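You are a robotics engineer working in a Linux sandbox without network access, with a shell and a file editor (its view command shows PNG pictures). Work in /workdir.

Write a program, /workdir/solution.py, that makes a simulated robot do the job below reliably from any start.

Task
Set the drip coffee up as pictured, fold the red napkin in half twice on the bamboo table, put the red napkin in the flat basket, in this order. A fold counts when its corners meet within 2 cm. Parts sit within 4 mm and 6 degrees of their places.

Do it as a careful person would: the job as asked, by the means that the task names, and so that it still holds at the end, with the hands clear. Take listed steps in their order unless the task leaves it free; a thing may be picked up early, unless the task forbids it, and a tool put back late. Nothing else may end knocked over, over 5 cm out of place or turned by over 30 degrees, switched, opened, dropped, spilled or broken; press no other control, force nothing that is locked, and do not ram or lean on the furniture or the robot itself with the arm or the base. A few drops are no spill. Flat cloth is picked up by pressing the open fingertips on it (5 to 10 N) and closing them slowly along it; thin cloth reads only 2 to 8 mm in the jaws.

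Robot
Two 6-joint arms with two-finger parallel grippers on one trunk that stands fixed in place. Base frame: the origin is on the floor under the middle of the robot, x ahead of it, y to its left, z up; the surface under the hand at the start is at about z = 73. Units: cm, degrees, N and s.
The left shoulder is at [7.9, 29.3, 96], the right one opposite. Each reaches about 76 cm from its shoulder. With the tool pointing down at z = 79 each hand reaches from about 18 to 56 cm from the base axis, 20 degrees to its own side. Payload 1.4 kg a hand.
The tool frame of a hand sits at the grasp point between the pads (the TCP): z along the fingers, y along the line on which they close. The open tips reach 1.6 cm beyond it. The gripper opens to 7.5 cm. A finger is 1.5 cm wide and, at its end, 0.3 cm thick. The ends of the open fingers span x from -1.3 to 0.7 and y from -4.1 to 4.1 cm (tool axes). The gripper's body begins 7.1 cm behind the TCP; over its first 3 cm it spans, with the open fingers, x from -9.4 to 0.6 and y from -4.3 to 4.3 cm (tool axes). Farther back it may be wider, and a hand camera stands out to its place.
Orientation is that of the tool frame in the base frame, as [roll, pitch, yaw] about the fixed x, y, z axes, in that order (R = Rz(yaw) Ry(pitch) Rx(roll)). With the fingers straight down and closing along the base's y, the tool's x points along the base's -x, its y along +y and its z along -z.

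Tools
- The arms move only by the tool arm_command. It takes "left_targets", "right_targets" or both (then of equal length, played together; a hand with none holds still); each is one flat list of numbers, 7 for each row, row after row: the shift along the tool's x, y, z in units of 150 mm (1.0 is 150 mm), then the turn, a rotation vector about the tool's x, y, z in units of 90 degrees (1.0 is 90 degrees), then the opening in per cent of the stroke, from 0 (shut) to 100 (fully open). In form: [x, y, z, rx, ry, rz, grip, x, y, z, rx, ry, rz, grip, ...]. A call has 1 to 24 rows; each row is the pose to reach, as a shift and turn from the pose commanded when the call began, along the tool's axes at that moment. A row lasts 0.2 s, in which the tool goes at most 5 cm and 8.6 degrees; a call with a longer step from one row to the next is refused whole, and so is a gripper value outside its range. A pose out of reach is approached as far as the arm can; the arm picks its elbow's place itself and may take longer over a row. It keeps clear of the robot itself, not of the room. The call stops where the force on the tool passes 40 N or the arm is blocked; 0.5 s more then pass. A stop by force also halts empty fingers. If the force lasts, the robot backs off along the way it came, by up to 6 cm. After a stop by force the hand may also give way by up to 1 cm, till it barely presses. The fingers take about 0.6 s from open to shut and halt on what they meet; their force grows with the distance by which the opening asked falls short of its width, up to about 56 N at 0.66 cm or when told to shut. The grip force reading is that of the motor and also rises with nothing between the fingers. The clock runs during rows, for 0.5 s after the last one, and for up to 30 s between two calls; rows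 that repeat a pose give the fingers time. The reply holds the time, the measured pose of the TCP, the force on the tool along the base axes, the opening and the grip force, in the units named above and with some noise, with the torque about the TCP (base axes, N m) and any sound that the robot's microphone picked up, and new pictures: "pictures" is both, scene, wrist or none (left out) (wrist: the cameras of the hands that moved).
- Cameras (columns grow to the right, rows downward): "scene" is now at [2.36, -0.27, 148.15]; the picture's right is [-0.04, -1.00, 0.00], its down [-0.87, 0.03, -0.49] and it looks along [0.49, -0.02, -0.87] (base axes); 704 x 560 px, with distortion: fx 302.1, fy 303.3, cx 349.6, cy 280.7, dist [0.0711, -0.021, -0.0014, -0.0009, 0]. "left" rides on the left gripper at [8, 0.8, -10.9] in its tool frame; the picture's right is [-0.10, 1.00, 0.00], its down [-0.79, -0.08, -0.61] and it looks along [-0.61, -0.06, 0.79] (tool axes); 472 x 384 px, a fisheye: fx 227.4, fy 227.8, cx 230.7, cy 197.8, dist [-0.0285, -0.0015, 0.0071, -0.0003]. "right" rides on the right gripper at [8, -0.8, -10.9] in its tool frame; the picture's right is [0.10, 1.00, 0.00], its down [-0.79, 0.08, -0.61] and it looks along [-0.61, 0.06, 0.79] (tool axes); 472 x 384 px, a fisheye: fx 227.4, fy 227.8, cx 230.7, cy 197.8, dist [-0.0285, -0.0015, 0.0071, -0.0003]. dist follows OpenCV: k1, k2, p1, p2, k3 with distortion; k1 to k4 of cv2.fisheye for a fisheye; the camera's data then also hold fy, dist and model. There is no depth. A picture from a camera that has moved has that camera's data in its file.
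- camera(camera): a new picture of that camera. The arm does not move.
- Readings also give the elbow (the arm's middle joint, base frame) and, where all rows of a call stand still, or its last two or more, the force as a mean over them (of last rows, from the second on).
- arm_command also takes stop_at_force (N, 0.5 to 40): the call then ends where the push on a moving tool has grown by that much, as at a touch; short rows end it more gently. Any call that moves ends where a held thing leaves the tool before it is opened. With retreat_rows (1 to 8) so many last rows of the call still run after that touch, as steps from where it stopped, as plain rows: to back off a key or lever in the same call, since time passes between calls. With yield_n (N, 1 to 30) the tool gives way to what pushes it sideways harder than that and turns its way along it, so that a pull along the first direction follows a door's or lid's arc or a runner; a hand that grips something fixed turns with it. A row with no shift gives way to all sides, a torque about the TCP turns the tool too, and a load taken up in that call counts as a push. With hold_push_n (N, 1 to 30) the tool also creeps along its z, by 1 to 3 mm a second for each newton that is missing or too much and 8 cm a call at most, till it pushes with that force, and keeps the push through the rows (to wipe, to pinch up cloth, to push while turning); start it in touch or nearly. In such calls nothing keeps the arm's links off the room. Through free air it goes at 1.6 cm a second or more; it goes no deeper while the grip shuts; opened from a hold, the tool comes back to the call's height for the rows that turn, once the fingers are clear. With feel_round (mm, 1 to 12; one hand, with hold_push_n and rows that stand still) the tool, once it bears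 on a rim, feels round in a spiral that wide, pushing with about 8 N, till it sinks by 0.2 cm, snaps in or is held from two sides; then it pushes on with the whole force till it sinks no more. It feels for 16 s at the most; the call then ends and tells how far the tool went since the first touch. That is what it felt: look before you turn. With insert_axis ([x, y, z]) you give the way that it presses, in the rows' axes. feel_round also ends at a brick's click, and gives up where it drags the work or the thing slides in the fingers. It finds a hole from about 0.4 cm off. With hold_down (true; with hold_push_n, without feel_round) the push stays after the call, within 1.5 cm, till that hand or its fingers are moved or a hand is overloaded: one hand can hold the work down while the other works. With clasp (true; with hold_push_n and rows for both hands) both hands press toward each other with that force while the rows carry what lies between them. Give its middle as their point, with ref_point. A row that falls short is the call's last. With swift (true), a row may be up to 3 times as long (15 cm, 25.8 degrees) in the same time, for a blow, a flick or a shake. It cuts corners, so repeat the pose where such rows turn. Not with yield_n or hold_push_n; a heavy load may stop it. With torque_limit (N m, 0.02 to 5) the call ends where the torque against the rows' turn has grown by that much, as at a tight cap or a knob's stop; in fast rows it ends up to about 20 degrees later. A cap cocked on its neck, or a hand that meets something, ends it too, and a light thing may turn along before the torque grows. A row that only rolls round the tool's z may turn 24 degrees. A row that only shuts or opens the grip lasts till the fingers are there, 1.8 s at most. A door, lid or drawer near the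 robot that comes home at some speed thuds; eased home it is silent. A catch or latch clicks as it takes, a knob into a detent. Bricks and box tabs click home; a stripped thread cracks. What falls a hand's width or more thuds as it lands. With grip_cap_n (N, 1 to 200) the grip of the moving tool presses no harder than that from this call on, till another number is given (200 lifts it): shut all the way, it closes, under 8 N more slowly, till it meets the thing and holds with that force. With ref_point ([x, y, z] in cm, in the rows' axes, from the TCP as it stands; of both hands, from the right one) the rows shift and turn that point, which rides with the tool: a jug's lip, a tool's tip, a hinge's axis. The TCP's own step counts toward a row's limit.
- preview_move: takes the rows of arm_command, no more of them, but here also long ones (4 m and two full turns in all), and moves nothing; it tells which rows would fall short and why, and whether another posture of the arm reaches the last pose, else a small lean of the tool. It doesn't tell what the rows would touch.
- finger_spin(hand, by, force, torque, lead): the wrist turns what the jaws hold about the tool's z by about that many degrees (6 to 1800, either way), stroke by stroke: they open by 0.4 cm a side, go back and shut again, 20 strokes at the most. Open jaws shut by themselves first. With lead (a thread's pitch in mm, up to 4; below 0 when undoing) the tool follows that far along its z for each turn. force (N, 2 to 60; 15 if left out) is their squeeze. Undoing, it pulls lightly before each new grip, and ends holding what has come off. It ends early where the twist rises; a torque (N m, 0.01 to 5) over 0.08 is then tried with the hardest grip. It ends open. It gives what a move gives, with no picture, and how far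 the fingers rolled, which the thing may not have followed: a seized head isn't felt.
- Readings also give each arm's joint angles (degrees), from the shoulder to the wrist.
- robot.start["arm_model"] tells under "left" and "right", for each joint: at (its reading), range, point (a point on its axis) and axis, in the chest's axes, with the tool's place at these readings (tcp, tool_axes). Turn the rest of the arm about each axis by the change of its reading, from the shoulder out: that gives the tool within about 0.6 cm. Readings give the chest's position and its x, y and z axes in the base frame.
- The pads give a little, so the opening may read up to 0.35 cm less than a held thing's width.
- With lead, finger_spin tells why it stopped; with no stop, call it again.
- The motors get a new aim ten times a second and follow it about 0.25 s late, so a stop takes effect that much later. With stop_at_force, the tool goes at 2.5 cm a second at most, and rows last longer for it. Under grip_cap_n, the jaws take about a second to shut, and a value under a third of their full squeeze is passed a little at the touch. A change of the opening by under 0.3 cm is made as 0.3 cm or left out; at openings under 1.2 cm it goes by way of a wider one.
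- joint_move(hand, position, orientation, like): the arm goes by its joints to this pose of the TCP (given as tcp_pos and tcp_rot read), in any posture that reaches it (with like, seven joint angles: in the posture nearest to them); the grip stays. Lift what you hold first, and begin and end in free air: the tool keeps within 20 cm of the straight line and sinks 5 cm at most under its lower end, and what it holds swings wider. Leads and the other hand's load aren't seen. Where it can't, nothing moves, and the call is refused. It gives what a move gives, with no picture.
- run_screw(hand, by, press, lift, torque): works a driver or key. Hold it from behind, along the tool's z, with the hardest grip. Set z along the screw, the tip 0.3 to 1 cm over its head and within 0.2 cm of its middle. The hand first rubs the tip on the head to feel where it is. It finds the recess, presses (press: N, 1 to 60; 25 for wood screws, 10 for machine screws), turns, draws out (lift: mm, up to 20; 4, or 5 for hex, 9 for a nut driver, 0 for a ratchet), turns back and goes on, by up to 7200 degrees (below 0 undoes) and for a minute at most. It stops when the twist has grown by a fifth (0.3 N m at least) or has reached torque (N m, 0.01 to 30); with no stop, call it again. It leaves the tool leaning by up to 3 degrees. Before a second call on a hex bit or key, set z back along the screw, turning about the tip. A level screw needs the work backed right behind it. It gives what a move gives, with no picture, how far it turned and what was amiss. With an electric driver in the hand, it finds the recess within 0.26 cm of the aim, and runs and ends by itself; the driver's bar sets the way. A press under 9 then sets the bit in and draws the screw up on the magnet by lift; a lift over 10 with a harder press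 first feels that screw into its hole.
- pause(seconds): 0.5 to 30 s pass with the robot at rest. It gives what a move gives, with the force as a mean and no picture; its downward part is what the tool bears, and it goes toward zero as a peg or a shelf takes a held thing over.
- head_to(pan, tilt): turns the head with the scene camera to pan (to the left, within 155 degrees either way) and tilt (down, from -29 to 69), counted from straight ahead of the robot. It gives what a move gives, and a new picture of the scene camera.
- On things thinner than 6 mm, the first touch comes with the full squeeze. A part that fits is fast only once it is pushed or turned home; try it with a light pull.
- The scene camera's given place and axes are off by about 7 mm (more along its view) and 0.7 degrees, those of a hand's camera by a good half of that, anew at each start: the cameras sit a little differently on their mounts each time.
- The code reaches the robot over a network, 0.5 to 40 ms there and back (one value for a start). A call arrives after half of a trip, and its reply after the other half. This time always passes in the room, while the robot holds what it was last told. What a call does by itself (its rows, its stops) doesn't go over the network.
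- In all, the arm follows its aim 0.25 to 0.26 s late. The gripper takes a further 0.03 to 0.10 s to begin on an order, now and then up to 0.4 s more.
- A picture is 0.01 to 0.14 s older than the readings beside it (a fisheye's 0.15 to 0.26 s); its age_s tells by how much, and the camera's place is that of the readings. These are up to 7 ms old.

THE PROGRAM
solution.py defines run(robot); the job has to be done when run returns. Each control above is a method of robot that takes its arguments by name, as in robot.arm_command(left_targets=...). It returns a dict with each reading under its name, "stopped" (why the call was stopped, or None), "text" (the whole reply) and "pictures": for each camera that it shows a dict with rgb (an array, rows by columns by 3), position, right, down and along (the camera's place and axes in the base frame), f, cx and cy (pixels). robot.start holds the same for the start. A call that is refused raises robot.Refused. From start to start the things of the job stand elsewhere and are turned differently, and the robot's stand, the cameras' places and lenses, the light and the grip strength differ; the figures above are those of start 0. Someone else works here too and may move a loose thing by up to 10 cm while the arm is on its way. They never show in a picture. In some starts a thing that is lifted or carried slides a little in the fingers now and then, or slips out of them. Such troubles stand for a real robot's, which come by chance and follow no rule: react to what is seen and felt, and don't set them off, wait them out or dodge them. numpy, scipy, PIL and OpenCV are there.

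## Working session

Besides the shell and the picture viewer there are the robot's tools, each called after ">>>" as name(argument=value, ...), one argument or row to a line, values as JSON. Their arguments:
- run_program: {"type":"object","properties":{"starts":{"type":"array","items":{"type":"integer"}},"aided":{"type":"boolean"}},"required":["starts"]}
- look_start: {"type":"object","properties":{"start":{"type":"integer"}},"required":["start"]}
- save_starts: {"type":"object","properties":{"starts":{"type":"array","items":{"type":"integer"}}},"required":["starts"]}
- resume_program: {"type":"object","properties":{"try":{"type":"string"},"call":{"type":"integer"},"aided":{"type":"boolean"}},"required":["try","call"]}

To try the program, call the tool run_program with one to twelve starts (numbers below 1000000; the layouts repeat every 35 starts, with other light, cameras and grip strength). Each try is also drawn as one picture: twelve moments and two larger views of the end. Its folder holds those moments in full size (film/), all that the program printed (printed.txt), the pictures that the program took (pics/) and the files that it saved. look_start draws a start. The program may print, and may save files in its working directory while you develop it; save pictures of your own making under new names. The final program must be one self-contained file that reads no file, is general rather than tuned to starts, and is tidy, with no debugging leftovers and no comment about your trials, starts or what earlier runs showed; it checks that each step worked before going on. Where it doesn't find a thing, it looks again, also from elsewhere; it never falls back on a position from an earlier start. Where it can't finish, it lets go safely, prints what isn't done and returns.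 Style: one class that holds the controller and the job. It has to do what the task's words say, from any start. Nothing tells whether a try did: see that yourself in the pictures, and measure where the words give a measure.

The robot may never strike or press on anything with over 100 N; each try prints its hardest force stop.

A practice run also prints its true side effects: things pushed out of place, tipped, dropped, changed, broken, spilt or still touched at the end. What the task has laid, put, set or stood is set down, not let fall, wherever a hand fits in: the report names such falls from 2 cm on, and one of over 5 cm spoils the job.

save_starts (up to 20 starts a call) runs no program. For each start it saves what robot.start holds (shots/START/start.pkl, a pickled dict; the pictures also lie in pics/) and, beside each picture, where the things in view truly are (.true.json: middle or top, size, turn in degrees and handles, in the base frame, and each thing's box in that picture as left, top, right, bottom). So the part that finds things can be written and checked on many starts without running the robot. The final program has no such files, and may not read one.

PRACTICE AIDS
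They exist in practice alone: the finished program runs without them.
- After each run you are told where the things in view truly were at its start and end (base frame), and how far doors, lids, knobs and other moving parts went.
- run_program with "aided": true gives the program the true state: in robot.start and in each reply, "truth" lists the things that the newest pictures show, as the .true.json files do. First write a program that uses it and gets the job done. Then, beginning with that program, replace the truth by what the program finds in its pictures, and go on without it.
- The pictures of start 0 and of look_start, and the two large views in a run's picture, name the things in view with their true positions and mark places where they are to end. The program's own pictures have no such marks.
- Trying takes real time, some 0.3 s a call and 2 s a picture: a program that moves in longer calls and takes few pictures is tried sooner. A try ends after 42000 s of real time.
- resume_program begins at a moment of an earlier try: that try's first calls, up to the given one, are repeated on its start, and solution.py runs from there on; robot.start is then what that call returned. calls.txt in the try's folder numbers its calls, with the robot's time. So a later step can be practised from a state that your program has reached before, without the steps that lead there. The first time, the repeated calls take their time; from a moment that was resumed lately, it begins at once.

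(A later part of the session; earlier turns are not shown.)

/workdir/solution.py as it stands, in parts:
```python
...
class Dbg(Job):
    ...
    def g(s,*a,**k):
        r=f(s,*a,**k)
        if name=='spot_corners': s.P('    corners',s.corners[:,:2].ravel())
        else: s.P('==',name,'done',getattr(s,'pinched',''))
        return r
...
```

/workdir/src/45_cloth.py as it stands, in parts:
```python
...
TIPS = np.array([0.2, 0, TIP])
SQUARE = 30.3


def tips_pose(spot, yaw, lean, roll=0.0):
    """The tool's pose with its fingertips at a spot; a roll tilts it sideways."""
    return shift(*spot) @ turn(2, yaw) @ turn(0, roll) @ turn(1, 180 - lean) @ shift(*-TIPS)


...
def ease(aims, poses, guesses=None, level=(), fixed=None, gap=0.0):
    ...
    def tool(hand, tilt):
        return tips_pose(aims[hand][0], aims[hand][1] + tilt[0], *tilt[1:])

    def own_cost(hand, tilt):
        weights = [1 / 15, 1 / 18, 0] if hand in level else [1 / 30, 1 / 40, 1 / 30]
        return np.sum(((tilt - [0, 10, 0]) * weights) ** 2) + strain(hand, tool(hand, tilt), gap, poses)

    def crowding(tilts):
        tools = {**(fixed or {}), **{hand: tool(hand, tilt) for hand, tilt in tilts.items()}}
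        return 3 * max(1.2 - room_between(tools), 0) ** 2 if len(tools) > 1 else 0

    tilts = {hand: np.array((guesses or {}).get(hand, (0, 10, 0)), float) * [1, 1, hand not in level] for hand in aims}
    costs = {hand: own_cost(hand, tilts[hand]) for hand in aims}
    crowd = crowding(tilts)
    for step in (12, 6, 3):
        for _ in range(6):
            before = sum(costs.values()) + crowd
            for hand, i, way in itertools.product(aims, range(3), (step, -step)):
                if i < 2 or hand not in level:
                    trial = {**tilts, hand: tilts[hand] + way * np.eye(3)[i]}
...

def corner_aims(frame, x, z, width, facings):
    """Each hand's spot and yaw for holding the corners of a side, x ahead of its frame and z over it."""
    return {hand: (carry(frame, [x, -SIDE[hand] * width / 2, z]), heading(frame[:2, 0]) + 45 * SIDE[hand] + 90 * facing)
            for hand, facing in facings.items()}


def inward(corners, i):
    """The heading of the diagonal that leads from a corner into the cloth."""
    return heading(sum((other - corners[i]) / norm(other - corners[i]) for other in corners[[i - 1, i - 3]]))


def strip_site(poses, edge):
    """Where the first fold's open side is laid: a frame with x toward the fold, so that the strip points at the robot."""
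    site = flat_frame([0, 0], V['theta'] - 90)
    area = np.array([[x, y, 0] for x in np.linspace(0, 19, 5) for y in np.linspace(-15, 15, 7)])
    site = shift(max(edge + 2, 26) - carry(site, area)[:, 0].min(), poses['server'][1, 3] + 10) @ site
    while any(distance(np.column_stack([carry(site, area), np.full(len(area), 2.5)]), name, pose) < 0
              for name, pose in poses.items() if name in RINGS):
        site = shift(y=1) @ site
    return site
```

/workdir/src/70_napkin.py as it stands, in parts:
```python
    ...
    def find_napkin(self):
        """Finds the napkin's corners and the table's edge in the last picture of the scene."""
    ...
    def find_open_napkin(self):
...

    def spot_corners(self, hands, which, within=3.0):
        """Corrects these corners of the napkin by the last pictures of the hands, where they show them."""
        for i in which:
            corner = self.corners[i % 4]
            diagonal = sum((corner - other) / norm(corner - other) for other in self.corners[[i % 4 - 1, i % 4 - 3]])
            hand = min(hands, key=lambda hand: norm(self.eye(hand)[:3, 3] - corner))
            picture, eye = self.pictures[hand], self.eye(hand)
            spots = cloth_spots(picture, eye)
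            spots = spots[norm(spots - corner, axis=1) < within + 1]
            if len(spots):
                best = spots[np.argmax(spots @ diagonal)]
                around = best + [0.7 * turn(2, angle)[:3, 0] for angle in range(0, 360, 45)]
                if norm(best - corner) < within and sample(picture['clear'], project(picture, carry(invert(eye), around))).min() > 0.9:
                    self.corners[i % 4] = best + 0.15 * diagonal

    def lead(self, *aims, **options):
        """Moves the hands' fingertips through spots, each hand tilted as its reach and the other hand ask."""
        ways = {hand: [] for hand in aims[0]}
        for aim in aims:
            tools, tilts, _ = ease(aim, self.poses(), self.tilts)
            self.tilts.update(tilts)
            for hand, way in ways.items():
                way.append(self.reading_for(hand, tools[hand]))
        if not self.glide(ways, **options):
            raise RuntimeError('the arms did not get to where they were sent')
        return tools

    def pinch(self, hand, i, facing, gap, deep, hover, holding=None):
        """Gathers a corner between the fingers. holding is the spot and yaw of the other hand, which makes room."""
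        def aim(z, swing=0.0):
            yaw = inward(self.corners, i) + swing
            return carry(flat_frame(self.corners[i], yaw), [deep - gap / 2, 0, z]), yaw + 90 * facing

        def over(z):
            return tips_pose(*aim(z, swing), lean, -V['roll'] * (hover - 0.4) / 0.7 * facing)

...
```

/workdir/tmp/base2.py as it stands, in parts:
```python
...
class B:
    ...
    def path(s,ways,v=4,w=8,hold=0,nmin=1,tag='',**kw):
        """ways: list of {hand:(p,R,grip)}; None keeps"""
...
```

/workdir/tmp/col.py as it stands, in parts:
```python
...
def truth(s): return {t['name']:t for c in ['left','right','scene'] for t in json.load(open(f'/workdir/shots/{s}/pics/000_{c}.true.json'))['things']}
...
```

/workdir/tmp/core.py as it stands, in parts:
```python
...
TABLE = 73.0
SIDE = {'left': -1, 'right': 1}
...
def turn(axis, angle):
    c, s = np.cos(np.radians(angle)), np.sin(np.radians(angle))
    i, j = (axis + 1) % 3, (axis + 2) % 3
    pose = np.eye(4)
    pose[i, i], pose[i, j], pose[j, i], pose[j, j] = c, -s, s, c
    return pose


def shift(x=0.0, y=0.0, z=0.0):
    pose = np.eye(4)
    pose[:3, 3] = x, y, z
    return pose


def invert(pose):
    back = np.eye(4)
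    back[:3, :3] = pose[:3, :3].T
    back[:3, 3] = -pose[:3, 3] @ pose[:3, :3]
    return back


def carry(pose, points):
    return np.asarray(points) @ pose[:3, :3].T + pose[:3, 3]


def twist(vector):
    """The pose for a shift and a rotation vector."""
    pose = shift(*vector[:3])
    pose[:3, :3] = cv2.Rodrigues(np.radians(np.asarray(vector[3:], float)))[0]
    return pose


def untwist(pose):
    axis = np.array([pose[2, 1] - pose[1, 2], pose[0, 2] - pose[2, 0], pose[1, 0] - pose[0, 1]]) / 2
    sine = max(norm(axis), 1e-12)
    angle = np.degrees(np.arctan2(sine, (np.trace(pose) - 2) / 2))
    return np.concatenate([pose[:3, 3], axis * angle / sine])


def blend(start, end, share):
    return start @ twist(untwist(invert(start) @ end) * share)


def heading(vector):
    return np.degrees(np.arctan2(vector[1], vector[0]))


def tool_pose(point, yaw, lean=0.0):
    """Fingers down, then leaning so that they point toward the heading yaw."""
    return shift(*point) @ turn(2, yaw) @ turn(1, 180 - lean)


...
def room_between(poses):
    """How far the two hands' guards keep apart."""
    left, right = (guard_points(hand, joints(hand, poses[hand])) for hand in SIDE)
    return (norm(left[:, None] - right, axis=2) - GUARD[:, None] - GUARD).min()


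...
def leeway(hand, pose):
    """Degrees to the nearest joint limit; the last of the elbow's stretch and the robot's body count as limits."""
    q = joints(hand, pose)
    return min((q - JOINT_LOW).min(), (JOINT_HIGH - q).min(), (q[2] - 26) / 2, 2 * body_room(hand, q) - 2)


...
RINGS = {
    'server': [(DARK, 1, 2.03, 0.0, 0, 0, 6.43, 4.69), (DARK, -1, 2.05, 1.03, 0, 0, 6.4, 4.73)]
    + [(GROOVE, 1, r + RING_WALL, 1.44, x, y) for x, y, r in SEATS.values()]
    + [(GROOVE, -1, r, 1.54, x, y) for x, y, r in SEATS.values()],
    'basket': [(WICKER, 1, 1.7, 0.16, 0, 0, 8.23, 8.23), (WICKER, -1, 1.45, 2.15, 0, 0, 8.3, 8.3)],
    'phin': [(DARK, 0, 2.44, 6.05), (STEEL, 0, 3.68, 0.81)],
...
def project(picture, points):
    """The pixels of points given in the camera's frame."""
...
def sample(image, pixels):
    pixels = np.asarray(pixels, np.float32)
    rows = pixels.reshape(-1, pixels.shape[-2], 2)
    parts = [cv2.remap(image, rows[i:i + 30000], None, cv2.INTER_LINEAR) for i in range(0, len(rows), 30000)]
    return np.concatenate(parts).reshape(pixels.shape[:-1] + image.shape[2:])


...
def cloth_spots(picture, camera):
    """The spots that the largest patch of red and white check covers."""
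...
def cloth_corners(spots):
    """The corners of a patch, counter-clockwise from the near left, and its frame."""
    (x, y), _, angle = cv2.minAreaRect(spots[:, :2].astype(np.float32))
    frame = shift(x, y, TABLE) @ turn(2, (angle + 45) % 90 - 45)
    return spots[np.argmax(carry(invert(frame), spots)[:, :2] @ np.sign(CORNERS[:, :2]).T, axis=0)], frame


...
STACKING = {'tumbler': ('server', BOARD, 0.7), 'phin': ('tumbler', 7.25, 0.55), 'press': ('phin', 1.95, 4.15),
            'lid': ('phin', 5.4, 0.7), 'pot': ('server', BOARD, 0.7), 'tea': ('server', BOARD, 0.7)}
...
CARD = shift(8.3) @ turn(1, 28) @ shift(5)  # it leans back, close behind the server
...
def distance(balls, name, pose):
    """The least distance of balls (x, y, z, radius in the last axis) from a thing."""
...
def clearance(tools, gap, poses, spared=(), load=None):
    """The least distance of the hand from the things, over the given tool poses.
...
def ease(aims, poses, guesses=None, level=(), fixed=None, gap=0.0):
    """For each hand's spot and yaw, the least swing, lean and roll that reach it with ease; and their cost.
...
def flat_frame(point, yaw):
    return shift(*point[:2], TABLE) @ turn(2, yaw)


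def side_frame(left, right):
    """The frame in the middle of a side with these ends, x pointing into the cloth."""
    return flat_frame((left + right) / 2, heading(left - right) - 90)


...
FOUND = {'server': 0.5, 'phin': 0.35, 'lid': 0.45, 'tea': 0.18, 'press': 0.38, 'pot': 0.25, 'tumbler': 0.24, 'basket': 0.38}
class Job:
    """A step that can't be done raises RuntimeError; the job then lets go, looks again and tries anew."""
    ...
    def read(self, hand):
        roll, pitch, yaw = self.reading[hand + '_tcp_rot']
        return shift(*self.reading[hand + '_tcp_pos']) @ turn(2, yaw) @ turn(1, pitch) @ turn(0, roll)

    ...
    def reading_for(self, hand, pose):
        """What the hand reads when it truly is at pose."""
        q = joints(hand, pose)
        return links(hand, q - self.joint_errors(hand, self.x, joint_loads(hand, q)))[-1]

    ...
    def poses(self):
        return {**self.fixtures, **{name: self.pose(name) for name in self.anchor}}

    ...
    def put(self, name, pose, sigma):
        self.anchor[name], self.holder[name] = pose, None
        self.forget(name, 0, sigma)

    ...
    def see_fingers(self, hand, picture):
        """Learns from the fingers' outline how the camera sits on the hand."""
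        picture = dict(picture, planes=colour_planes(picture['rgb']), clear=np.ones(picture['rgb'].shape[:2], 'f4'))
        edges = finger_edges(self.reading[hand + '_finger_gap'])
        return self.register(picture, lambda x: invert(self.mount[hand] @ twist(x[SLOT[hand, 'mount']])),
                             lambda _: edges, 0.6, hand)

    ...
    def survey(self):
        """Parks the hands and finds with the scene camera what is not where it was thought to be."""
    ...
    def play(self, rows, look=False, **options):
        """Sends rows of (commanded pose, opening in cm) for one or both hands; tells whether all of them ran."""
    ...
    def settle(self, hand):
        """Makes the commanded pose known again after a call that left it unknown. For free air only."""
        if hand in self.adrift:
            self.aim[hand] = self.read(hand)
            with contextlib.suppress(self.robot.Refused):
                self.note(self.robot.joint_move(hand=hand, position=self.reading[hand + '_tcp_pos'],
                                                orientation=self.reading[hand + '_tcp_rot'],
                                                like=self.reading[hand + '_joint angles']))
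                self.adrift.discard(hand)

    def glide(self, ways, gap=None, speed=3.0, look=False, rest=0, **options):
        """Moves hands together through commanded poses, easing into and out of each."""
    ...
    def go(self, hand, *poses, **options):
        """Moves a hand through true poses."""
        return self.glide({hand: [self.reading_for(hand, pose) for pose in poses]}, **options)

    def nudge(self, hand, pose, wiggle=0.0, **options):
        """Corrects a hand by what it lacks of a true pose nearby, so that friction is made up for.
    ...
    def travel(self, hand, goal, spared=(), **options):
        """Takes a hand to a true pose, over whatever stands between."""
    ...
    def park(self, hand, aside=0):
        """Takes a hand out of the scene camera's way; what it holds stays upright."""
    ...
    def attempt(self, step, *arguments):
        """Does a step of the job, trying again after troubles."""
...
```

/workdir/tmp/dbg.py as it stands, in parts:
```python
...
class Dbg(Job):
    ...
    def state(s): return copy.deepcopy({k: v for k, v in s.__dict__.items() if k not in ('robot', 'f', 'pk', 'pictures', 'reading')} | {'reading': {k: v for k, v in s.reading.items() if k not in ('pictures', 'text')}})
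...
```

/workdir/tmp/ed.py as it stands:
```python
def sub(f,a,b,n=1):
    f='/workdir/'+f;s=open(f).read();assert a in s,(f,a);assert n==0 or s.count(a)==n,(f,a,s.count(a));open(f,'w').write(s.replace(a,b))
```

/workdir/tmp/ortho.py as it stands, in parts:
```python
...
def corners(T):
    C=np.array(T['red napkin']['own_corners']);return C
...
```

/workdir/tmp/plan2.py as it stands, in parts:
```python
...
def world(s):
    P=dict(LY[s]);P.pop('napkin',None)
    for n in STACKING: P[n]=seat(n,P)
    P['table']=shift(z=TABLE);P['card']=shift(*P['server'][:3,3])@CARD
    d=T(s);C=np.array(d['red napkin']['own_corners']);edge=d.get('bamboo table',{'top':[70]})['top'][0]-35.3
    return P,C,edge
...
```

View /workdir/tmp/a.png

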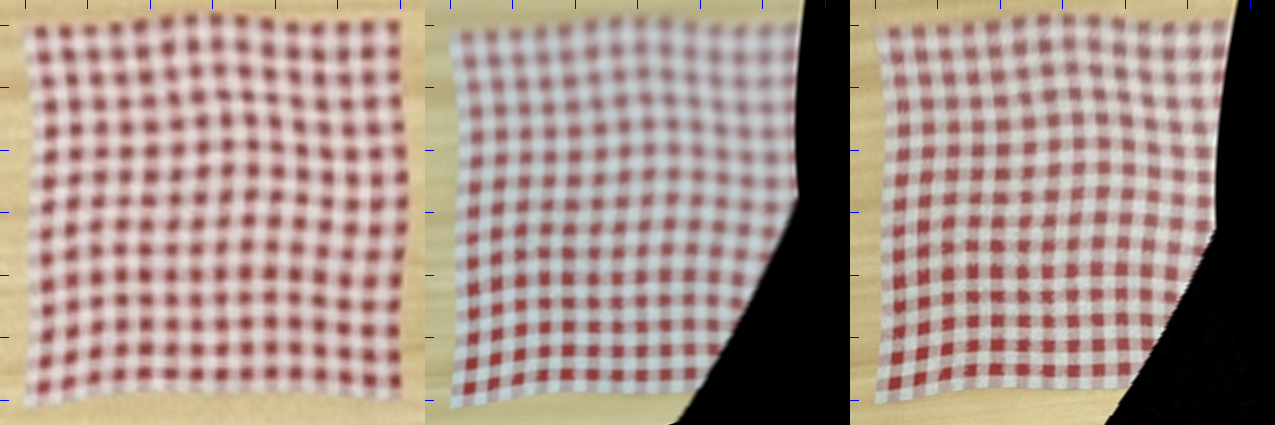

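```bash
cd /workdir/tmp
cat plan2.py | head -40; cat lay.py; python3 lay.py | cut -c1-140; sed -n 44,140p ../src/40_plan.py
```

```text
import sys,pickle,time;sys.path.insert(0,'/workdir/tmp')
from core import *
from lay import T
np.set_printoptions(precision=0,suppress=True,linewidth=200)
LY=pickle.load(open('/workdir/tmp/layouts.pkl','rb'))
def world(s):
    P=dict(LY[s]);P.pop('napkin',None)
    for n in STACKING: P[n]=seat(n,P)
    P['table']=shift(z=TABLE);P['card']=shift(*P['server'][:3,3])@CARD
    d=T(s);C=np.array(d['red napkin']['own_corners']);edge=d.get('bamboo table',{'top':[70]})['top'][0]-35.3
    return P,C,edge
if __name__=='__main__':
  for s in map(int,sys.argv[1:]):
    P,C,edge=world(s);H=side_frame(C[0],C[1]);t0=time.time()
    print('layout',s,'edge',edge,'near',C[:2,:2].ravel())
    for hand in SIDE:
        for f in (1,-1):
            r=[ease(corner_aims(H,x,z,27,{hand:f}),P,level=[hand]*(z==0))[1:] for x,z in ((1.5,0),(8,31))]
            print('  pinch1',hand,f,[(t[hand],round(c,1)) for t,c in r])
    for th in (0,20,40):
        S=flat_frame([0,0],th-90);pts=np.array([[x,y,0] for x in (0,9,19) for y in (-15,-7,0,7,15)])
        S=shift(max(edge+2,26)-carry(S,pts)[:,0].min(),-10)@S
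        while distance(np.column_stack([carry(S,pts),0*pts[:,0]]),'server',P['server'])<2.5 or S[1,3]<P['server'][1,3]+10: S=shift(y=1)@S
        out=[];g=None
        for x,z in ((-3,31),(18,11),(2,1)):
            _,g,c=ease(corner_aims(S,x,z,27,{'left':1,'right':1}),P,g);out.append((g['left'],g['right'],round(c,1)))
        print(' th',th,S[:2,3],*out)
        E=S@shift(7.2,-15)@turn(2,90)
        for fl,fr in itertools.product((1,-1),(1,-1)):
            out=[];g=None
            for x,z,lv in ((2,0,['left']),(6,31,[]),(18,11,[]),(2,1.5,[])):
                _,g,c=ease(corner_aims(E,x,z,10,{'left':fl,'right':fr}),P,g,lv);out.append(round(c,1))
                if z==0: out+=[g['left'],g['right']]
            print('    fold2',fl,fr,*out)
    print(time.time()-t0)
import json,glob,numpy as np
def T(s):
    d={}
    for f in glob.glob('/workdir/shots/%d/pics/*scene.true.json'%s):
        j=json.load(open(f));j=j if isinstance(j,list) else j['things']
        for t in j: d[t['name']]=t
    return d
if __name__=='__main__':
  for s in range(35):
    d=T(s);C=np.array(d['red napkin']['own_corners']);sv=d.get('coffee server');b=d.get('flat basket');t=d.get('bamboo table',{'top':[36.5]})
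    P=[d[n]['centre'] for n in ('small tumbler','phin cup','milk pot','small tea cup','phin lid','phin press') if n in d]
    print(s,'edge %.0f'%(t['top'][0]-36.5),'nap %.0f,%.0f y%.0f'%(*C.mean(0)[:2],np.degrees(np.arctan2(*(C[3]+C[2]-C[0]-C[1])[1::-1]))),'srv',sv and '%.0f,%.0f y%.0f'%(*sv['centre'][:2],sv['yaw']),'bsk',b and '%.0f,%.0f y%.0f'%(*b['centre'][:2],b['yaw']),'part ymax %.0f'%max(p[1] for p in P))
0 edge 24 nap 46,20 y2 srv 55,-6 y-92 bsk 44,-31 y-91 part ymax 3
1 edge 28 nap 52,12 y5 srv 62,-20 y-80 bsk 48,-43 y-91 part ymax -7
2 edge 28 nap 46,22 y-4 srv 61,-5 y-93 bsk 45,-33 y-99 part ymax 2
3 edge 28 nap 50,18 y1 srv 62,-14 y-80 bsk 54,-38 y-92 part ymax -3
4 edge 28 nap 51,22 y-3 srv 67,-5 y-83 bsk 46,-33 y-85 part ymax 2
5 edge 34 nap 58,13 y-3 srv 70,-15 y-79 bsk 54,-43 y-90 part ymax -9
6 edge 24 nap 45,8 y-0 srv 56,-23 y-94 bsk 43,-47 y-85 part ymax -13
7 edge 18 nap 37,7 y-4 srv 52,-24 y-72 bsk 36,-48 y-91 part ymax -12
8 edge 18 nap 42,16 y3 srv 51,-16 y-81 bsk 38,-38 y-93 part ymax -4
9 edge 34 nap 53,7 y-6 srv 64,-24 y-90 bsk 54,-48 y-94 part ymax -13
10 edge 28 nap 48,23 y-2 srv 66,-6 y-104 bsk 46,-33 y-92 part ymax 2
11 edge 24 nap 42,23 y-3 srv 56,-7 y-81 bsk 42,-33 y-88 part ymax 2
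12 edge 28 nap 48,12 y-2 srv 61,-18 y-85 bsk 46,-42 y-90 part ymax -10
13 edge 28 nap 50,26 y-2 srv 58,-5 y-87 bsk 50,-29 y-90 part ymax 7
14 edge 28 nap 51,18 y-3 srv 60,-14 y-90 bsk 51,-38 y-93 part ymax -4
15 edge 28 nap 48,21 y-0 srv 60,-4 y-93 bsk 55,-33 y-88 part ymax 2
16 edge 34 nap 55,8 y-5 srv 66,-25 y-95 bsk 54,-48 y-83 part ymax -13
17 edge 34 nap 55,11 y-2 srv 66,-22 y-89 bsk 51,-43 y-86 part ymax -10
18 edge 34 nap 58,22 y2 srv 67,-10 y-75 bsk 52,-33 y-88 part ymax 1
19 edge 24 nap 46,17 y4 srv 62,-14 y-91 bsk 41,-37 y-90 part ymax -2
20 edge 24 nap 42,21 y-7 srv 54,-9 y-90 bsk 38,-33 y-91 part ymax 0
21 edge 28 nap 47,12 y1 srv 60,-15 y-89 bsk 48,-42 y-85 part ymax -9
22 edge 0 nap 58,22 y-7 srv 65,-8 y-95 bsk 54,-33 y-92 part ymax -0
23 edge 28 nap 48,7 y0 srv 64,-24 y3 bsk 51,-47 y-87 part ymax -14
24 edge 34 nap 56,11 y-9 srv 67,-19 y-71 bsk 58,-43 y-87 part ymax -7
25 edge 34 nap 57,18 y-2 srv 65,-11 y-93 bsk 52,-38 y-83 part ymax -4
26 edge 24 nap 41,12 y-2 srv 55,-18 y-89 bsk 44,-43 y-88 part ymax -8
27 edge 34 nap 55,11 y-2 srv 66,-21 y91 bsk 55,-42 y-88 part ymax -7
28 edge 28 nap 53,28 y-2 srv 62,-2 y81 bsk 60,-28 y-82 part ymax 7
29 edge 18 nap 37,13 y-0 srv 50,-18 y-91 bsk 39,-43 y-89 part ymax -7
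30 edge 34 nap 55,17 y-2 srv 66,-15 y-85 bsk 53,-37 y-92 part ymax -1
31 edge 34 nap 56,12 y-7 srv 68,-16 y-89 bsk 52,-42 y-92 part ymax -9
32 edge 28 nap 47,18 y0 srv 63,-13 y-94 bsk 46,-37 y-90 part ymax -2
33 edge 24 nap 48,12 y-3 srv 61,-22 y-89 bsk 41,-43 y-85 part ymax -9
34 edge 28 nap 50,16 y-2 srv 60,-13 y-90 bsk 46,-38 y-94 part ymax -4
def distance(balls, name, pose):
    """The least distance of balls (x, y, z, radius in the last axis) from a thing."""
    points = carry(invert(pose), balls[..., :3])
    least = np.inf
    for radius, bottom, top, *straight in BODIES.get(name) or SLABS[name]:
        out = norm(np.maximum(abs(points[..., :2]) - (straight or 0), 0), axis=-1) - radius
        up = np.maximum(points[..., 2] - top, bottom - points[..., 2])
        gap = np.hypot(np.maximum(out, 0), np.maximum(up, 0)) + np.minimum(np.maximum(out, up), 0)
        least = min(least, (gap - balls[..., 3]).min())
    return least


def clearance(tools, gap, poses, spared=(), load=None):
    """The least distance of the hand from the things, over the given tool poses.

    load is a held part's name and pose in the tool. It and the fingers' ends may touch the spared things.
    """
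    fingers = np.vstack([(FINGER_BALLS + [0, gap / 2, 0, 0]) * [1, side, 1, 1] for side in (1, -1)])
    ends, body = fingers[fingers[:, 2] > -2], np.vstack([fingers[fingers[:, 2] <= -2], HAND_BALLS])
    if load:
        rim = [[r * np.cos(a), r * np.sin(a), z] for r, bottom, top in BODIES[load[0]] for z in (bottom, top)
               for a in np.arange(10) * np.pi / 5]
        ends = np.vstack([ends, np.column_stack([carry(load[1], rim), np.zeros(len(rim))])])
    balls = np.vstack([body, ends])
    balls = np.array([np.column_stack([carry(tool, balls[:, :3]), balls[:, 3]]) for tool in tools])
    return min(distance(balls[:, :len(body)] if name in spared else balls, name, pose)
               for name, pose in poses.items() if not (load and name == load[0]))


def outward(hand, point):
    """The level direction from a shoulder to a point."""
    way = np.array([point[0] - 6, point[1] + 30 * SIDE[hand], 0])
    return way / norm(way)


def best_yaw(hand, name, foot, lean, poses, spared, rise):
    """The merit and the yaw of the best way to come down on a part's place by rise."""
    options = [(-np.inf, 0.0)]
    for swing in range(-90, 91, 10):
        yaw = heading(outward(hand, foot)) + swing
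        tools = [shift(z=z) @ grip_pose(name, foot, yaw, lean) for z in (0, rise / 2, rise)]
        slack = min(leeway(hand, tools[0]), leeway(hand, tools[2]))
        if slack > 2:
            room = clearance(tools, opening(name), poses, spared)
            merit = min(room, 1.2) * 2 + min(room, 3) * 0.3 + min(slack, 10) / 8 - abs(swing) / 150
            options.append((merit - 10 * (room < 0.4), yaw))
    return max(options)


def plan_part(name, poses, hands=SIDE):
    """The best merit, hand, lean, and yaws for taking and for setting a part; the merit is over 0 if it can be done."""
    others = {other: pose for other, pose in poses.items() if other != name}
    plans = []
    for hand, lean in itertools.product(hands, range(10, 57, 4)):
        down, yaw_down = best_yaw(hand, name, seat(name, poses)[:3, 3], lean, others, supports(name),
                                  STACKING[name][2] + 1)
        if down > -5:
            up, yaw_up = best_yaw(hand, name, poses[name][:3, 3], lean, others, supports(name), 4)
            plans.append((min(up, down) + 0.2 * max(up, down) - lean / 50, hand, lean, yaw_up, yaw_down))
    return max(plans, default=(-np.inf, None, 0, 0, 0))


def plan_coffee(poses, names):
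    """The merit of the worst step in setting up these parts."""
    poses, merits = dict(poses), []
    for name in names:
        merits.append(plan_part(name, poses)[0])
        poses[name] = seat(name, poses)
    return min(merits)


def steps_between(start, end, stride, angle):
    change = untwist(invert(start) @ end)
    return int(np.ceil(max(norm(change[:3]) / stride, norm(change[3:]) / angle, 1e-6)))


def plan_route(hand, start, goal, gap, poses, spared=(), load=None):
    """Waypoints that rise, cross and come down, as low as the things allow; and their clearance."""
    def raised(pose, height, back):
        low, out = pose[2, 3], outward(hand, pose[:3, 3])
        pose = shift(*-back * out) @ shift(z=max(height - low, 0)) @ pose
        for _ in range(20):
            q = joints(hand, pose)
            step = (float(body_room(hand, q) < 2.5) - (q[2] < 30)) * out - [0, 0, q[3] > 85 and pose[2, 3] > low + 1]
            if not step.any():
                break
            pose = shift(*step) @ pose
        return pose

    wanted = min(2.5, clearance([start, goal], gap, poses, spared, load) - 0.1)
    lowest, routes = max(start[2, 3], goal[2, 3]), []
    for height, back in itertools.product(np.arange(lowest, max(lowest + 5, 103), 2), (0, 5, 10)):
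        way = [start, raised(start, height, 0), raised(goal, height, back), goal]
        if back:
            way.insert(3, raised(goal, min(height, goal[2, 3] + 4), 0))
        tools = [blend(a, b, share) for a, b in zip(way, way[1:])
                 for share in np.linspace(0, 1, steps_between(a, b, 1.5, 6) + 1)[1:]]
```

```bash
cd /workdir/tmp; cat > plan3.py <<'E'
from plan2 import *
def tent(F,width,z,fac):   # F: frame on the fold line's middle, x across the line
    return {h:(carry(F,[0,-SIDE[h]*width/2,z]),heading(F[:2,0])+90*fac[h]) for h in fac}
P={'table':shift(z=TABLE)}
print('tent1 as is')
for s in (0,6,7,9,13,18,21,25,28,29):
    Pw,C,edge=world(s);F=side_frame(C[0],C[1])@shift(15.15)
    o=[]
    for h in SIDE:
        for f in (1,-1):
            _,t,c=ease(tent(F,29,0,{h:f}),Pw,level=[h]);o.append('%s%d %s %.1f'%(h[0],f,t[h][:2],c))
    print(s,F[:2,3],*o)
print('tent2')
for x,y in ((40,10),(45,0),(45,15),(50,10),(50,20),(52,0)):
  for th in (0,25,50,90,-25):
    F=flat_frame([x,y],th);r=[]
    for fl,fr in itertools.product((1,-1),(1,-1)):
        _,t,c=ease(tent(F,13.5,0,{'left':fl,'right':fr}),P,level=list(SIDE));r.append((round(c,1),fl,fr,t['left'][:2],t['right'][:2]))
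    print(x,y,th,*min(r,key=lambda v:v[0]))
E
time python3 plan3.py
```

```text
tent1 as is
0 [46. 20.] l1 [ 0. 10.] 0.0 l-1 [ 0. 10.] 0.0 r1 [ 0. 19.] 0.3 r-1 [24. 16.] 37.0
6 [45.  8.] l1 [ 0. 10.] 0.0 l-1 [ 0. 10.] 0.0 r1 [ 0. 10.] 0.0 r-1 [6. 7.] 0.2
7 [37.  7.] l1 [ 0. 10.] 0.0 l-1 [ 0. 10.] 0.0 r1 [ 0. 10.] 0.0 r-1 [12.  1.] 0.9
9 [53.  7.] l1 [ 0. 10.] 0.0 l-1 [ 0. 10.] 0.0 r1 [ 0. 10.] 0.0 r-1 [ 9. 10.] 0.4
13 [50. 27.] l1 [ 0. 10.] 0.0 l-1 [ 0. 10.] 0.0 r1 [-6. 34.] 1.9 r-1 [  6. -20.] 29.3
18 [58. 23.] l1 [ 0. 10.] 0.0 l-1 [ 0. 10.] 0.0 r1 [-24.  46.] 6.9 r-1 [ -6. -32.] 46.6
21 [47. 13.] l1 [ 0. 10.] 0.0 l-1 [ 0. 10.] 0.0 r1 [ 0. 10.] 0.0 r-1 [ 9. 10.] 0.4
25 [57. 18.] l1 [ 0. 10.] 0.0 l-1 [ 0. 10.] 0.0 r1 [-18.  34.] 3.2 r-1 [  0. -29.] 15.3
28 [53. 28.] l1 [ 0. 10.] 0.0 l-1 [ 0. 10.] 0.0 r1 [-9. 46.] 4.7 r-1 [  6. -14.] 46.7
29 [37. 14.] l1 [ 0. 10.] 0.0 l-1 [ 0. 10.] 0.0 r1 [ 0. 10.] 0.0 r-1 [12. -5.] 1.5
tent2
40 10 0 4.6 -1 1 [ 0. 40.] [ 0. 34.]
40 10 25 4.6 -1 1 [ 0. 40.] [ 0. 34.]
40 10 50 5.7 -1 1 [ 0. 43.] [-15.  31.]
40 10 90 29.9 -1 1 [ 0. 43.] [-69.  40.]
40 10 -25 4.7 -1 1 [ 0. 31.] [ 0. 43.]
45 0 0 4.6 -1 1 [ 0. 40.] [ 0. 34.]
45 0 25 4.6 -1 1 [ 0. 40.] [ 0. 34.]
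45 0 50 6.0 -1 1 [ 0. 40.] [-18.  34.]
45 0 90 14.0 1 -1 [ 12. -26.] [39. 16.]
45 0 -25 4.6 -1 1 [ 0. 40.] [ 0. 34.]
45 15 0 4.6 -1 1 [ 0. 40.] [ 0. 34.]
45 15 25 4.9 -1 1 [ 0. 31.] [-6. 43.]
45 15 50 12.9 -1 1 [ 0. 31.] [-39.  46.]
45 15 90 35.5 1 -1 [ 24. -32.] [66. 40.]
45 15 -25 4.8 -1 1 [ 6. 40.] [ 0. 34.]
50 10 0 4.6 -1 1 [ 0. 40.] [ 0. 34.]
50 10 25 6.3 -1 1 [ 0. 28.] [-15.  46.]
50 10 50 17.0 -1 1 [ 0. 34.] [-48.  46.]
50 10 90 36.1 1 -1 [ 24. -35.] [60. 40.]
50 10 -25 4.7 -1 1 [ 0. 31.] [ 0. 43.]
50 20 0 4.7 -1 1 [ 0. 31.] [ 0. 43.]
50 20 25 10.5 -1 1 [ 0. 31.] [-33.  46.]
50 20 50 56.0 -1 1 [ 0. 34.] [-54.  46.]
50 20 90 94.0 -1 -1 [ 27. -26.] [-18.   7.]
50 20 -25 5.3 -1 1 [12. 40.] [ 0. 34.]
52 0 0 4.6 -1 1 [ 0. 40.] [ 0. 34.]
52 0 25 5.6 -1 1 [ 0. 40.] [-15.  34.]
52 0 50 15.5 -1 1 [ 0. 37.] [-48.  40.]
52 0 90 31.4 1 -1 [ 18. -32.] [63. 34.]
52 0 -25 5.4 -1 1 [12. 40.] [ 0. 34.]
real	0m5.623s
user	0m5.687s
sys	0m0.032s
```

```bash
cd /workdir; cp src/70_napkin.py tmp/70_hang_v4.txt; cp src/45_cloth.py tmp/45_hang_v4.txt
python3 - <<'E'
s=open('src/45_cloth.py').read()
a=s.index('def corner_aims');b=s.index('def inward')
s=s[:a]+'''def line_aims(frame, x, z, width, facings):
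    """Each hand's spot and yaw for holding the ends of a line, x ahead of its frame and z over it."""
    return {hand: (carry(frame, [x, -SIDE[hand] * width / 2, z]), heading(frame[:2, 0]) + 90 * facing)
            for hand, facing in facings.items()}


'''+s[b:]
a=s.index('def strip_site')
s=s[:a]+'''def strip_site(poses, edge):
    """Where the first fold is laid: a frame on it with x away from the cloth, so that the strip points at the robot."""
    site = flat_frame([0, 0], V['theta'] - 90)
    area = np.array([[x, y, 0] for x in np.linspace(-12, 8, 5) for y in np.linspace(-15, 15, 7)])
    site = shift(max(edge + 1, 26) - carry(site, area)[:, 0].min(), poses['server'][1, 3] + 10) @ site
    while any(distance(np.column_stack([carry(site, area), np.full(len(area), 4)]), name, pose) < 0
              for name, pose in poses.items() if name in RINGS):
        site = shift(y=1) @ site
    return site
'''
s=s.replace("SQUARE = 30.3\n","SQUARE = 30.3\nCHECK = SQUARE / 15\n")
s=s.replace("(tilt - [0, 10, 0])","(tilt - [0, 13, 0])").replace(".get(hand, (0, 10, 0))",".get(hand, (0, 13, 0))")
open('src/45_cloth.py','w').write(s)
s=open('src/70_napkin.py').read()
a=s.index('    def spot_corners');b=s.index('    def lead')
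s=s[:a]+'''    def spot_hem(self, hand, frame, height):
        """Corrects a frame on the middle of a hand's hem, with x along it, by the hand's last picture.

        The middle lies where a white stripe of the check ends and a red one begins.
        """
        picture, eye = self.pictures[hand], self.eye(hand)
        spots = carry(invert(frame), cloth_spots(picture, eye)) * [1, SIDE[hand], 1]
        spots = spots[(abs(spots[:, :2]) < [1.5, 4]).all(1)]
        if len(spots) < 30:
            return frame
        frame = frame @ shift(y=SIDE[hand] * np.quantile(spots[:, 1], 0.02))
        x, y = (v.ravel() for v in np.meshgrid(np.arange(-2 * CHECK, 2 * CHECK, 0.1), np.arange(0.6, 3.5, 0.2)))
        pixels = project(picture, carry(invert(eye) @ frame, np.column_stack([x, SIDE[hand] * y, 0 * x + height])))
        red, clear = sample(picture['planes'], pixels)[:, 2], sample(picture['clear'], pixels) > 0.9
        waves = np.column_stack([np.cos(2 * np.pi * x / CHECK), np.sin(2 * np.pi * x / CHECK), 0 * x + 1])
        stripe = heading(np.linalg.lstsq(waves[clear], red[clear], rcond=None)[0]) / 360
        return frame @ shift(((stripe - np.sign(frame[:3, 0] @ self.reddest) / 4 + 0.5) % 1 - 0.5) * CHECK)

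    def spot_corner(self, hand, frame, height):
        """Corrects a frame on a corner, with x pointing out of the cloth, by the hand's last picture."""
        spots = carry(invert(frame), cloth_spots(self.pictures[hand], self.eye(hand)))
        spots = spots[norm(spots[:, :2], axis=1) < 4]
        return frame @ shift(*spots[np.argmax(spots[:, 0]), :2]) if len(spots) else frame

'''+s[b:s.index('    def pinch')]+'''    def pinch(self, frames, offsets, facings, spot, gap, force, height, holding=None):
        """Gathers cloth between the fingers, at offsets from frames that spot corrects, and lifts it a little.

        holding is the spot and yaw of the other hand, which makes room.
        """
        def aim(hand, z, swing=0.0):
            return carry(frames[hand], [*offsets[hand], z]), heading(frames[hand][:2, 0]) + 90 * facings[hand] + swing

        def over(hand, z):
            return tips_pose(*aim(hand, z, tilts[hand][0]), tilts[hand][1], V['roll'] * facings[hand])

        guesses = {other: (0, 45, 0) for other in holding or ()}
        tools, tilts, _ = ease({**(holding or {}), **{hand: aim(hand, 0) for hand in frames}}, self.poses(), guesses, frames, gap=gap)
        self.tilts.update(tilts)
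        for other in holding or ():
            self.go(other, tools[other], speed=1.5)
        for hand in frames:
            self.travel(hand, shift(y=-3 * SIDE[hand]) @ over(hand, 9), gap=gap, look=True)
        for z in (height + 4, height + 1):
            frames = {hand: spot(hand, frame, height) for hand, frame in frames.items()}
            self.glide({hand: [self.reading_for(hand, over(hand, z))] for hand in frames}, speed=2.0, look=True)
        self.anchor.pop('napkin', None)
        frames = {hand: spot(hand, frame, height) for hand, frame in frames.items()}
        for hand, _ in itertools.product(frames, range(2)):
            if norm((over(hand, 0) - self.tool(hand))[:2, 3]) > 0.15:
                self.nudge(hand, over(hand, height + 0.7))
        self.play({hand: [(self.aim[hand], gap)] * 7 for hand in frames}, look=True, hold_push_n=force, grip_cap_n=200)
        self.pressed(frames, offsets, spot, height)
        for _ in range(7):
            gaps = {hand: self.reading[hand + '_finger_gap'] for hand in frames}
            closing = min(max(gaps.values()), V['stage'])
            steps = [*np.linspace(0, closing, int(closing / 0.35) + 2)[1:], closing, closing, closing]
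            last = max(gaps.values()) < V['stage'] + 1
            steps = np.array(steps) * (max(gaps.values()) / closing if last else 1)
            if self.play({hand: [(self.aim[hand], max(gaps[hand] - step, 0)) for step in steps] for hand in frames},
                         look=True, hold_push_n=force) and last:
                break
        self.glide({hand: [shift(z=3) @ self.aim[hand]] for hand in frames}, gap=0, speed=1.2, look=True)
        for hand in frames:
            self.settle(hand)
        if min(self.reading[hand + '_finger_gap'] for hand in frames) < 0.07:
            raise RuntimeError('the fingers did not catch the napkin')
        return {hand: aim(hand, 3) for hand in frames}

    def pressed(self, *args):
        pass

    def lay(self, aims, hang, drag, low):
        """Lays hanging cloth down so that it trails flat behind the hands, and lets go. aims(x, z) places the hands."""
        self.lead(aims(-hang - drag - 2, hang + 1.5), speed=2.0, look=True)
        self.lead(aims(-hang - drag + 3, hang - 2), aims(-drag - 3, 3 + low), speed=1.2, look=True)
        tools = self.lead(aims(-1, low + 0.5), aims(0, low), speed=1.2, look=True)
        self.glide({hand: [self.aim[hand]] for hand in tools}, gap=V['open'], rest=4, look=True)
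        self.lead(aims(V['wipe'], low + 0.2), speed=1.2, look=True)
        self.lead(aims(V['wipe'], 8), speed=2.0, look=True)

    def hoist(self, held, facings, site, gap, low):
        """Lifts the napkin by a line across it until both halves hang, and lays them down together."""
        start, width = side_frame(held['left'][0], held['right'][0]), norm(held['left'][0] - held['right'][0]) + V['taut']
        hang = SQUARE / 2 - gap / 2 + 0.5
        self.lead(line_aims(start, 0, 5, width, facings), line_aims(start, 0, hang + 2.5, width, facings), speed=1.5, look=True)
        end = site @ shift(-hang - V['drag'] - 2)
        self.lead(*(line_aims(blend(start, end, share), 0, hang + 2.5, width, facings) for share in (1 / 3, 2 / 3)), speed=2.0)
        self.lay(lambda x, z: line_aims(site, x, z, width, facings), hang, V['drag'], low)
        return start

    def hem_frames(self):
        line = side_frame(self.corners[[0, 3]].mean(0), self.corners[1:3].mean(0))
        return {hand: flat_frame(self.corners[pair].mean(0), heading(line[:2, 0])) for hand, pair in (('left', [0, 3]), ('right', [1, 2]))}

    def first_fold(self):
        self.survey()
        self.find_open_napkin()
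        self.tilts, self.reddest, facings = {}, self.pose('napkin')[:3, :2] @ [1, -1], {'left': 1, 'right': 1}
        offsets = {hand: (0, SIDE[hand] * V['inset1']) for hand in SIDE}
        held = self.pinch(self.hem_frames(), offsets, facings, self.spot_hem, V['gap1'], V['force1'], 0.15)
        site = strip_site(self.poses(), self.edge)
        start = self.hoist(held, facings, site, V['gap1'], V['low1'])
        self.reddest = site[:3, :3] @ start[:3, :3].T @ self.reddest

    def second_fold(self):
        self.survey()
        self.find_napkin()
        self.tilts, facings, held, frames = {}, {'left': -1, 'right': 1}, {}, self.hem_frames()
        for hand in V['order']:
            offsets = {hand: (0, SIDE[hand] * V['inset2'][hand])}
            held |= self.pinch({hand: frames[hand]}, offsets, facings, self.spot_hem, V['gap2'], V['force2'], 0.4 + 0.8 * (hand == 'right'), dict(held))
        self.hoist(held, facings, side_frame(held['left'][0], held['right'][0]) @ shift(V['ahead']), V['gap2'], V['low2'])

    def stow(self):
        def aims(frame, x, z):
            return {'right': (carry(frame, [x, 0, z]), heading(frame[:2, 0]) + 90)}

        self.survey()
        self.find_napkin()
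        self.tilts, deep, gap = {}, V['deep3'], V['gap3']
        start, basket = flat_frame(self.corners[2], inward(self.corners, 2) + 180), self.pose('basket')
        self.pinch({'right': start}, {'right': (gap / 2 - deep, 0)}, {'right': 1}, self.spot_corner, gap, V['force3'], 1.5)
        end = basket @ turn(2, -90 * round(heading(basket[:2, 0]) / 90) - 45) @ shift(10.5 - deep)
        hang = 21 - deep
        self.lead(aims(start, -deep - 1, 7), aims(start, -deep - 5, hang + 5), speed=1.5, look=True)
        self.lead(aims(end, -hang - 2, hang + 5), speed=2.0, look=True)
        self.lay(lambda x, z: aims(end, x, z), hang, 0, 1.8)
        self.survey()
'''
open('src/70_napkin.py','w').write(s)
E
cat > tmp/x2.py <<'E'

import os
K=os.getcwd().split('start')[-1]
V=dict(theta=10,roll=0,stage=8,gap1=6,force1=10,inset1=1.0,low1=1.0,taut=0,drag=4,open=3,wipe=3.5,order=['right','left'],inset2=dict(left=1.0,right=1.0),gap2=6,force2=10,ahead=4,low2=1.5,deep3=4.2,gap3=5.6,force3=8,coffee=0,stop=3)
V.update(VARS.get(int(K.split('_')[0]),{}))
def tc(s): return np.array(s.truth['red napkin']['own_corners'])
_obs=Dbg.observe
def obs(s,c,p):
    r=_obs(s,c,p)
    if 'red napkin' in s.truth and hasattr(s,'corners'):
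        C=tc(s);s.P('    NAP',s.nobs-1,c[0],*(C-[0,0,73]),s.truth['red napkin'].get('lies_open'))
    return r
Dbg.observe=obs
def spot(s,hand,frame,height):
    f=Job.spot_hem(s,hand,frame,height);s.P('    hem',hand[0],'moved',(invert(frame)@f)[:2,3]);return f
Dbg.spot_hem=spot
def pressed(s,frames,offsets,spot,height):
    for h,f in frames.items():
        t=invert(spot(h,f,.15))@s.tool(h);s.P('@ pressed',h[0],'obs',s.nobs-1,'miss',carry(t,TIPS)-[*offsets[h],0],'roll %.1f'%(np.degrees(t[2,1])*np.sign(t[0,1])),s.tilts)
Dbg.pressed=pressed
def exp(s):
    s.P(VARS.get(int(K.split('_')[0])))
    if s.reading['clock']<1:
        for hand in SIDE: s.see_fingers(hand, s.robot.start['pictures'][hand])
        s.attempt(s.survey);s.fixtures['card'] = shift(*s.pose('server')[:3, 3]) @ CARD
    if s.reading['clock']<100 and V['coffee']:
        for name in STACKING: s.attempt(s.place, name)
        for hand in SIDE: s.park(hand)
        s.P('COFFEE DONE at call',s.n);pickle.dump(s.state(),open('coffee.pkl','wb'))
    for step in (s.first_fold,s.second_fold,s.stow)[:V['stop']]: step()
    s.survey()
Dbg.run=exp
E
cat > tmp/vars.py <<'E'

VARS={251:{},254:dict(gap1=7.5,gap2=7.5),257:dict(order=['left','right'],stage=2),261:dict(gap1=4.6,gap2=4.6,force1=13,force2=13),262:dict(force1=7,force2=7,roll=-1,drag=7),278:dict(gap1=7.5,gap2=6,stage=2,order=['left','right'],taut=.4),268:dict(inset1=1.6,inset2=dict(left=1.6,right=1.4),roll=-1)}
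E
python3 -c "print([k%35 for k in (251,254,257,261,262,278,268)])"; ./build.sh dbg vars x2; cat build.sh; ls tmp/*.py | tr '\n' ' '
```

```text
[6, 9, 12, 16, 17, 33, 23]
#!/bin/bash
cd /workdir; cat src/[0-9]*.py > tmp/core.py
cp tmp/core.py solution.py; for f in "$@"; do cat tmp/$f.py >> solution.py; done
python3 -c "import ast;ast.parse(open('/workdir/solution.py').read())"
tmp/base.py tmp/base2.py tmp/cam.py tmp/col.py tmp/core.py tmp/dbg.py tmp/e1.py tmp/ed.py tmp/edge1.py tmp/err0.py tmp/err1.py tmp/fing0.py tmp/fing1.py tmp/fit0.py tmp/fric.py tmp/geo1.py tmp/kin.py tmp/kin0.py tmp/lay.py tmp/lg.py tmp/mont.py tmp/nap0.py tmp/nl.py tmp/ortho.py tmp/outl.py tmp/outl2.py tmp/ov.py tmp/ov2.py tmp/ov3.py tmp/pf.py tmp/plan1.py tmp/plan2.py tmp/plan3.py tmp/probe.py tmp/prof.py tmp/prof2.py tmp/pv.py tmp/q.py tmp/reach1.py tmp/rect.py tmp/rp.py tmp/scenes.py tmp/sf2.py tmp/sf3.py tmp/sh2.py tmp/shapefit.py tmp/show.py tmp/st.py tmp/sv.py tmp/t1.py tmp/t2.py tmp/tilt.py tmp/vars.py tmp/x1.py tmp/x2.py tmp/x3.py 
```

```bash
cd /workdir/tmp; cat > mock.py <<'E'
# kinematic dry run of the napkin steps on layouts: worst joint leeway, hand-hand room, clearance
import sys,traceback
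from plan2 import *
import core,re
src=open('/workdir/tmp/x2.py').read();V=eval(re.search(r'^V=(.*)$',src,re.M)[1]);core.V=V
def rpy(T):
    R=T[:3,:3];return [np.degrees(np.arctan2(R[2,1],R[2,2])),np.degrees(-np.arcsin(R[2,0])),np.degrees(np.arctan2(R[1,0],R[0,0]))]
class Fake:
    Refused=KeyError
    def __init__(s,P):
        s.P=P;s.T={h:tool_pose([22,-41*SIDE[h],100],-20*SIDE[h]) for h in SIDE};s.g={h:7.5 for h in SIDE};s.t=0;s.w={};s.start=s.rep();s.n=0
    def rep(s):
        r={'stopped':None,'text':'','clock':s.t,'pictures':{h:dict(position=[0,0,0],right=[1,0,0],down=[0,1,0],along=[0,0,1]) for h in (*SIDE,'scene')}}
        for h in SIDE: r.update({h+'_tcp_pos':s.T[h][:3,3],h+'_tcp_rot':rpy(s.T[h]),h+'_finger_gap':max(s.g[h],.2),h+'_joint angles':[0]*7,h+'_force':[0,0,0]})
        return r
    def arm_command(s,left_targets=None,right_targets=None,**o):
        R={h:np.reshape(t,(-1,7)) for h,t in (('left',left_targets),('right',right_targets)) if t};T0=dict(s.T);s.n+=1
        w='>'.join(f.name for f in traceback.extract_stack() if f.name in Job.__dict__ and f.name not in('play','glide','go'))
        for i in range(len(next(iter(R.values())))):
            s.t+=.2
            for h,r in R.items():
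                T=T0[h]@twist(r[i,:6]*np.repeat([15,90],3));d=untwist(invert(s.T[h])@T)
                if 'hold_push_n' not in o: assert norm(d[:3])<5 and norm(d[3:])<8.6,(w,d)
                if 'hold_push_n' in o: T=T@shift(z=max(carry(T,TIPS)[2]-73.1,0)/-T[2,2])
                s.T[h]=T;s.g[h]=r[i,6]*.075
                m=s.w.setdefault(w.split('>')[0],{})
                for k,v in ((h[0]+'lee',leeway(h,T)),(h[0]+'clr',clearance([T],s.g[h],s.P,('table','basket'))),('room',room_between(s.T))):
                    if v<m.get(k,(99,))[0]: m[k]=(v,w.split('>',1)[-1])
        return s.rep()
    def joint_move(s,**k): return s.rep()
    def head_to(s,**k): return s.rep()
class M(Job):
    def observe(s,*a): return set(FOUND)
    def spot_hem(s,h,f,z): return f
    spot_corner=spot_hem
    def find_napkin(s):
        if hasattr(s,'last'):
            F,w=s.last;C=carry(F,[[-13,w/2+1,0],[-13,-w/2-1,0],[2,-w/2-1,0],[2,w/2+1,0]])
            s.corners=cloth_corners(C)[0]
    def find_open_napkin(s): s.put('napkin',flat_frame(s.corners.mean(0),0),[0]*6)
    def hoist(s,held,facings,site,*a):
        s.last=site,norm(held['left'][0]-held['right'][0]);return Job.hoist(s,held,facings,site,*a)
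def dry(k,steps=('first_fold','second_fold','stow'),v=False):
    P,C,edge=world(k);f=Fake(P);j=M(f);j.x[:]=0;j.corners=C;j.edge=edge
    for n in RINGS: j.put(n,P[n],[0]*6)
    j.fixtures['card']=P['card'];out=''
    for st in steps:
        try: getattr(j,st)()
        except Exception: traceback.print_exc();break
        out+=' | '+st[:3]+' '+' '.join('%s %.1f %s'%(k,*x) for k,x in f.w[st].items() if x[0]<(2 if 'lee' in k else .3))
        if v: out+=' at %s'%j.last[0][:2,3]
    print(k,'t%.0f n%d'%(f.t,f.n),out,flush=True)
if __name__=='__main__':
    for a in sys.argv[1:]:
        if '=' in a: exec('V[%r]=%s'%tuple(a.split('=',1)))
        else: dry(int(a),v=True)
E
time python3 mock.py 6 9 12 16 17 33 23
```

```text
6 t147 n65  | fir  at [43. -3.] | sec  at [46.  3.] | sto  at [46.  3.]
9 t150 n63  | fir  at [53. -4.] | sec room -1.8 survey>park>travel at [56.  2.] | sto rlee 1.4 pinch at [56.  2.]
12 t147 n63  | fir  at [48.  1.] | sec room -1.4 survey>park>travel at [51.  8.] | sto rlee -3.0 pinch at [51.  8.]
16 t150 n64  | fir lclr -0.2 hoist>hoist>lay>lead at [53. -5.] | sec  at [56.  1.] | sto  at [56.  1.]
17 t147 n64  | fir  at [53. -3.] | sec room -1.8 survey>park>travel at [56.  4.] | sto rlee -6.1 pinch at [56.  4.]
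33 t146 n63  | fir  at [43. -3.] | sec  at [46.  3.] | sto  at [46.  3.]
23 t149 n63  | fir  at [48. -7.] | sec room -1.2 survey>park>travel at [51. -0.] | sto  at [51. -0.]
real	0m18.152s
user	0m18.149s
sys	0m0.040s
```

```bash
cd /workdir; python3 - <<'E'
import sys;sys.path.insert(0,'tmp')
from ed import sub
sub('src/50_class.py',"""            for hand in SIDE:
                self.park(hand, aside)""","""            for hand in sorted(SIDE, key=lambda hand: self.read(hand)[0, 3]):
                self.park(hand, aside)""")
sub('tmp/x2.py',"drag=4,","drag=3,");sub('tmp/x2.py',"ahead=4","ahead=1.5");sub('tmp/vars.py',"drag=7","drag=6")
E
./build.sh dbg vars x2; cd tmp; python3 mock.py 9 12 17
```

```text
9 t147 n64  | fir  at [53. -4.] | sec  at [53.  2.] | sto  at [53.  2.]
12 t146 n63  | fir  at [48.  1.] | sec  at [48.  7.] | sto  at [48.  7.]
17 t148 n64  | fir  at [53. -3.] | sec  at [53.  3.] | sto rlee -2.7 pinch at [53.  3.]
```

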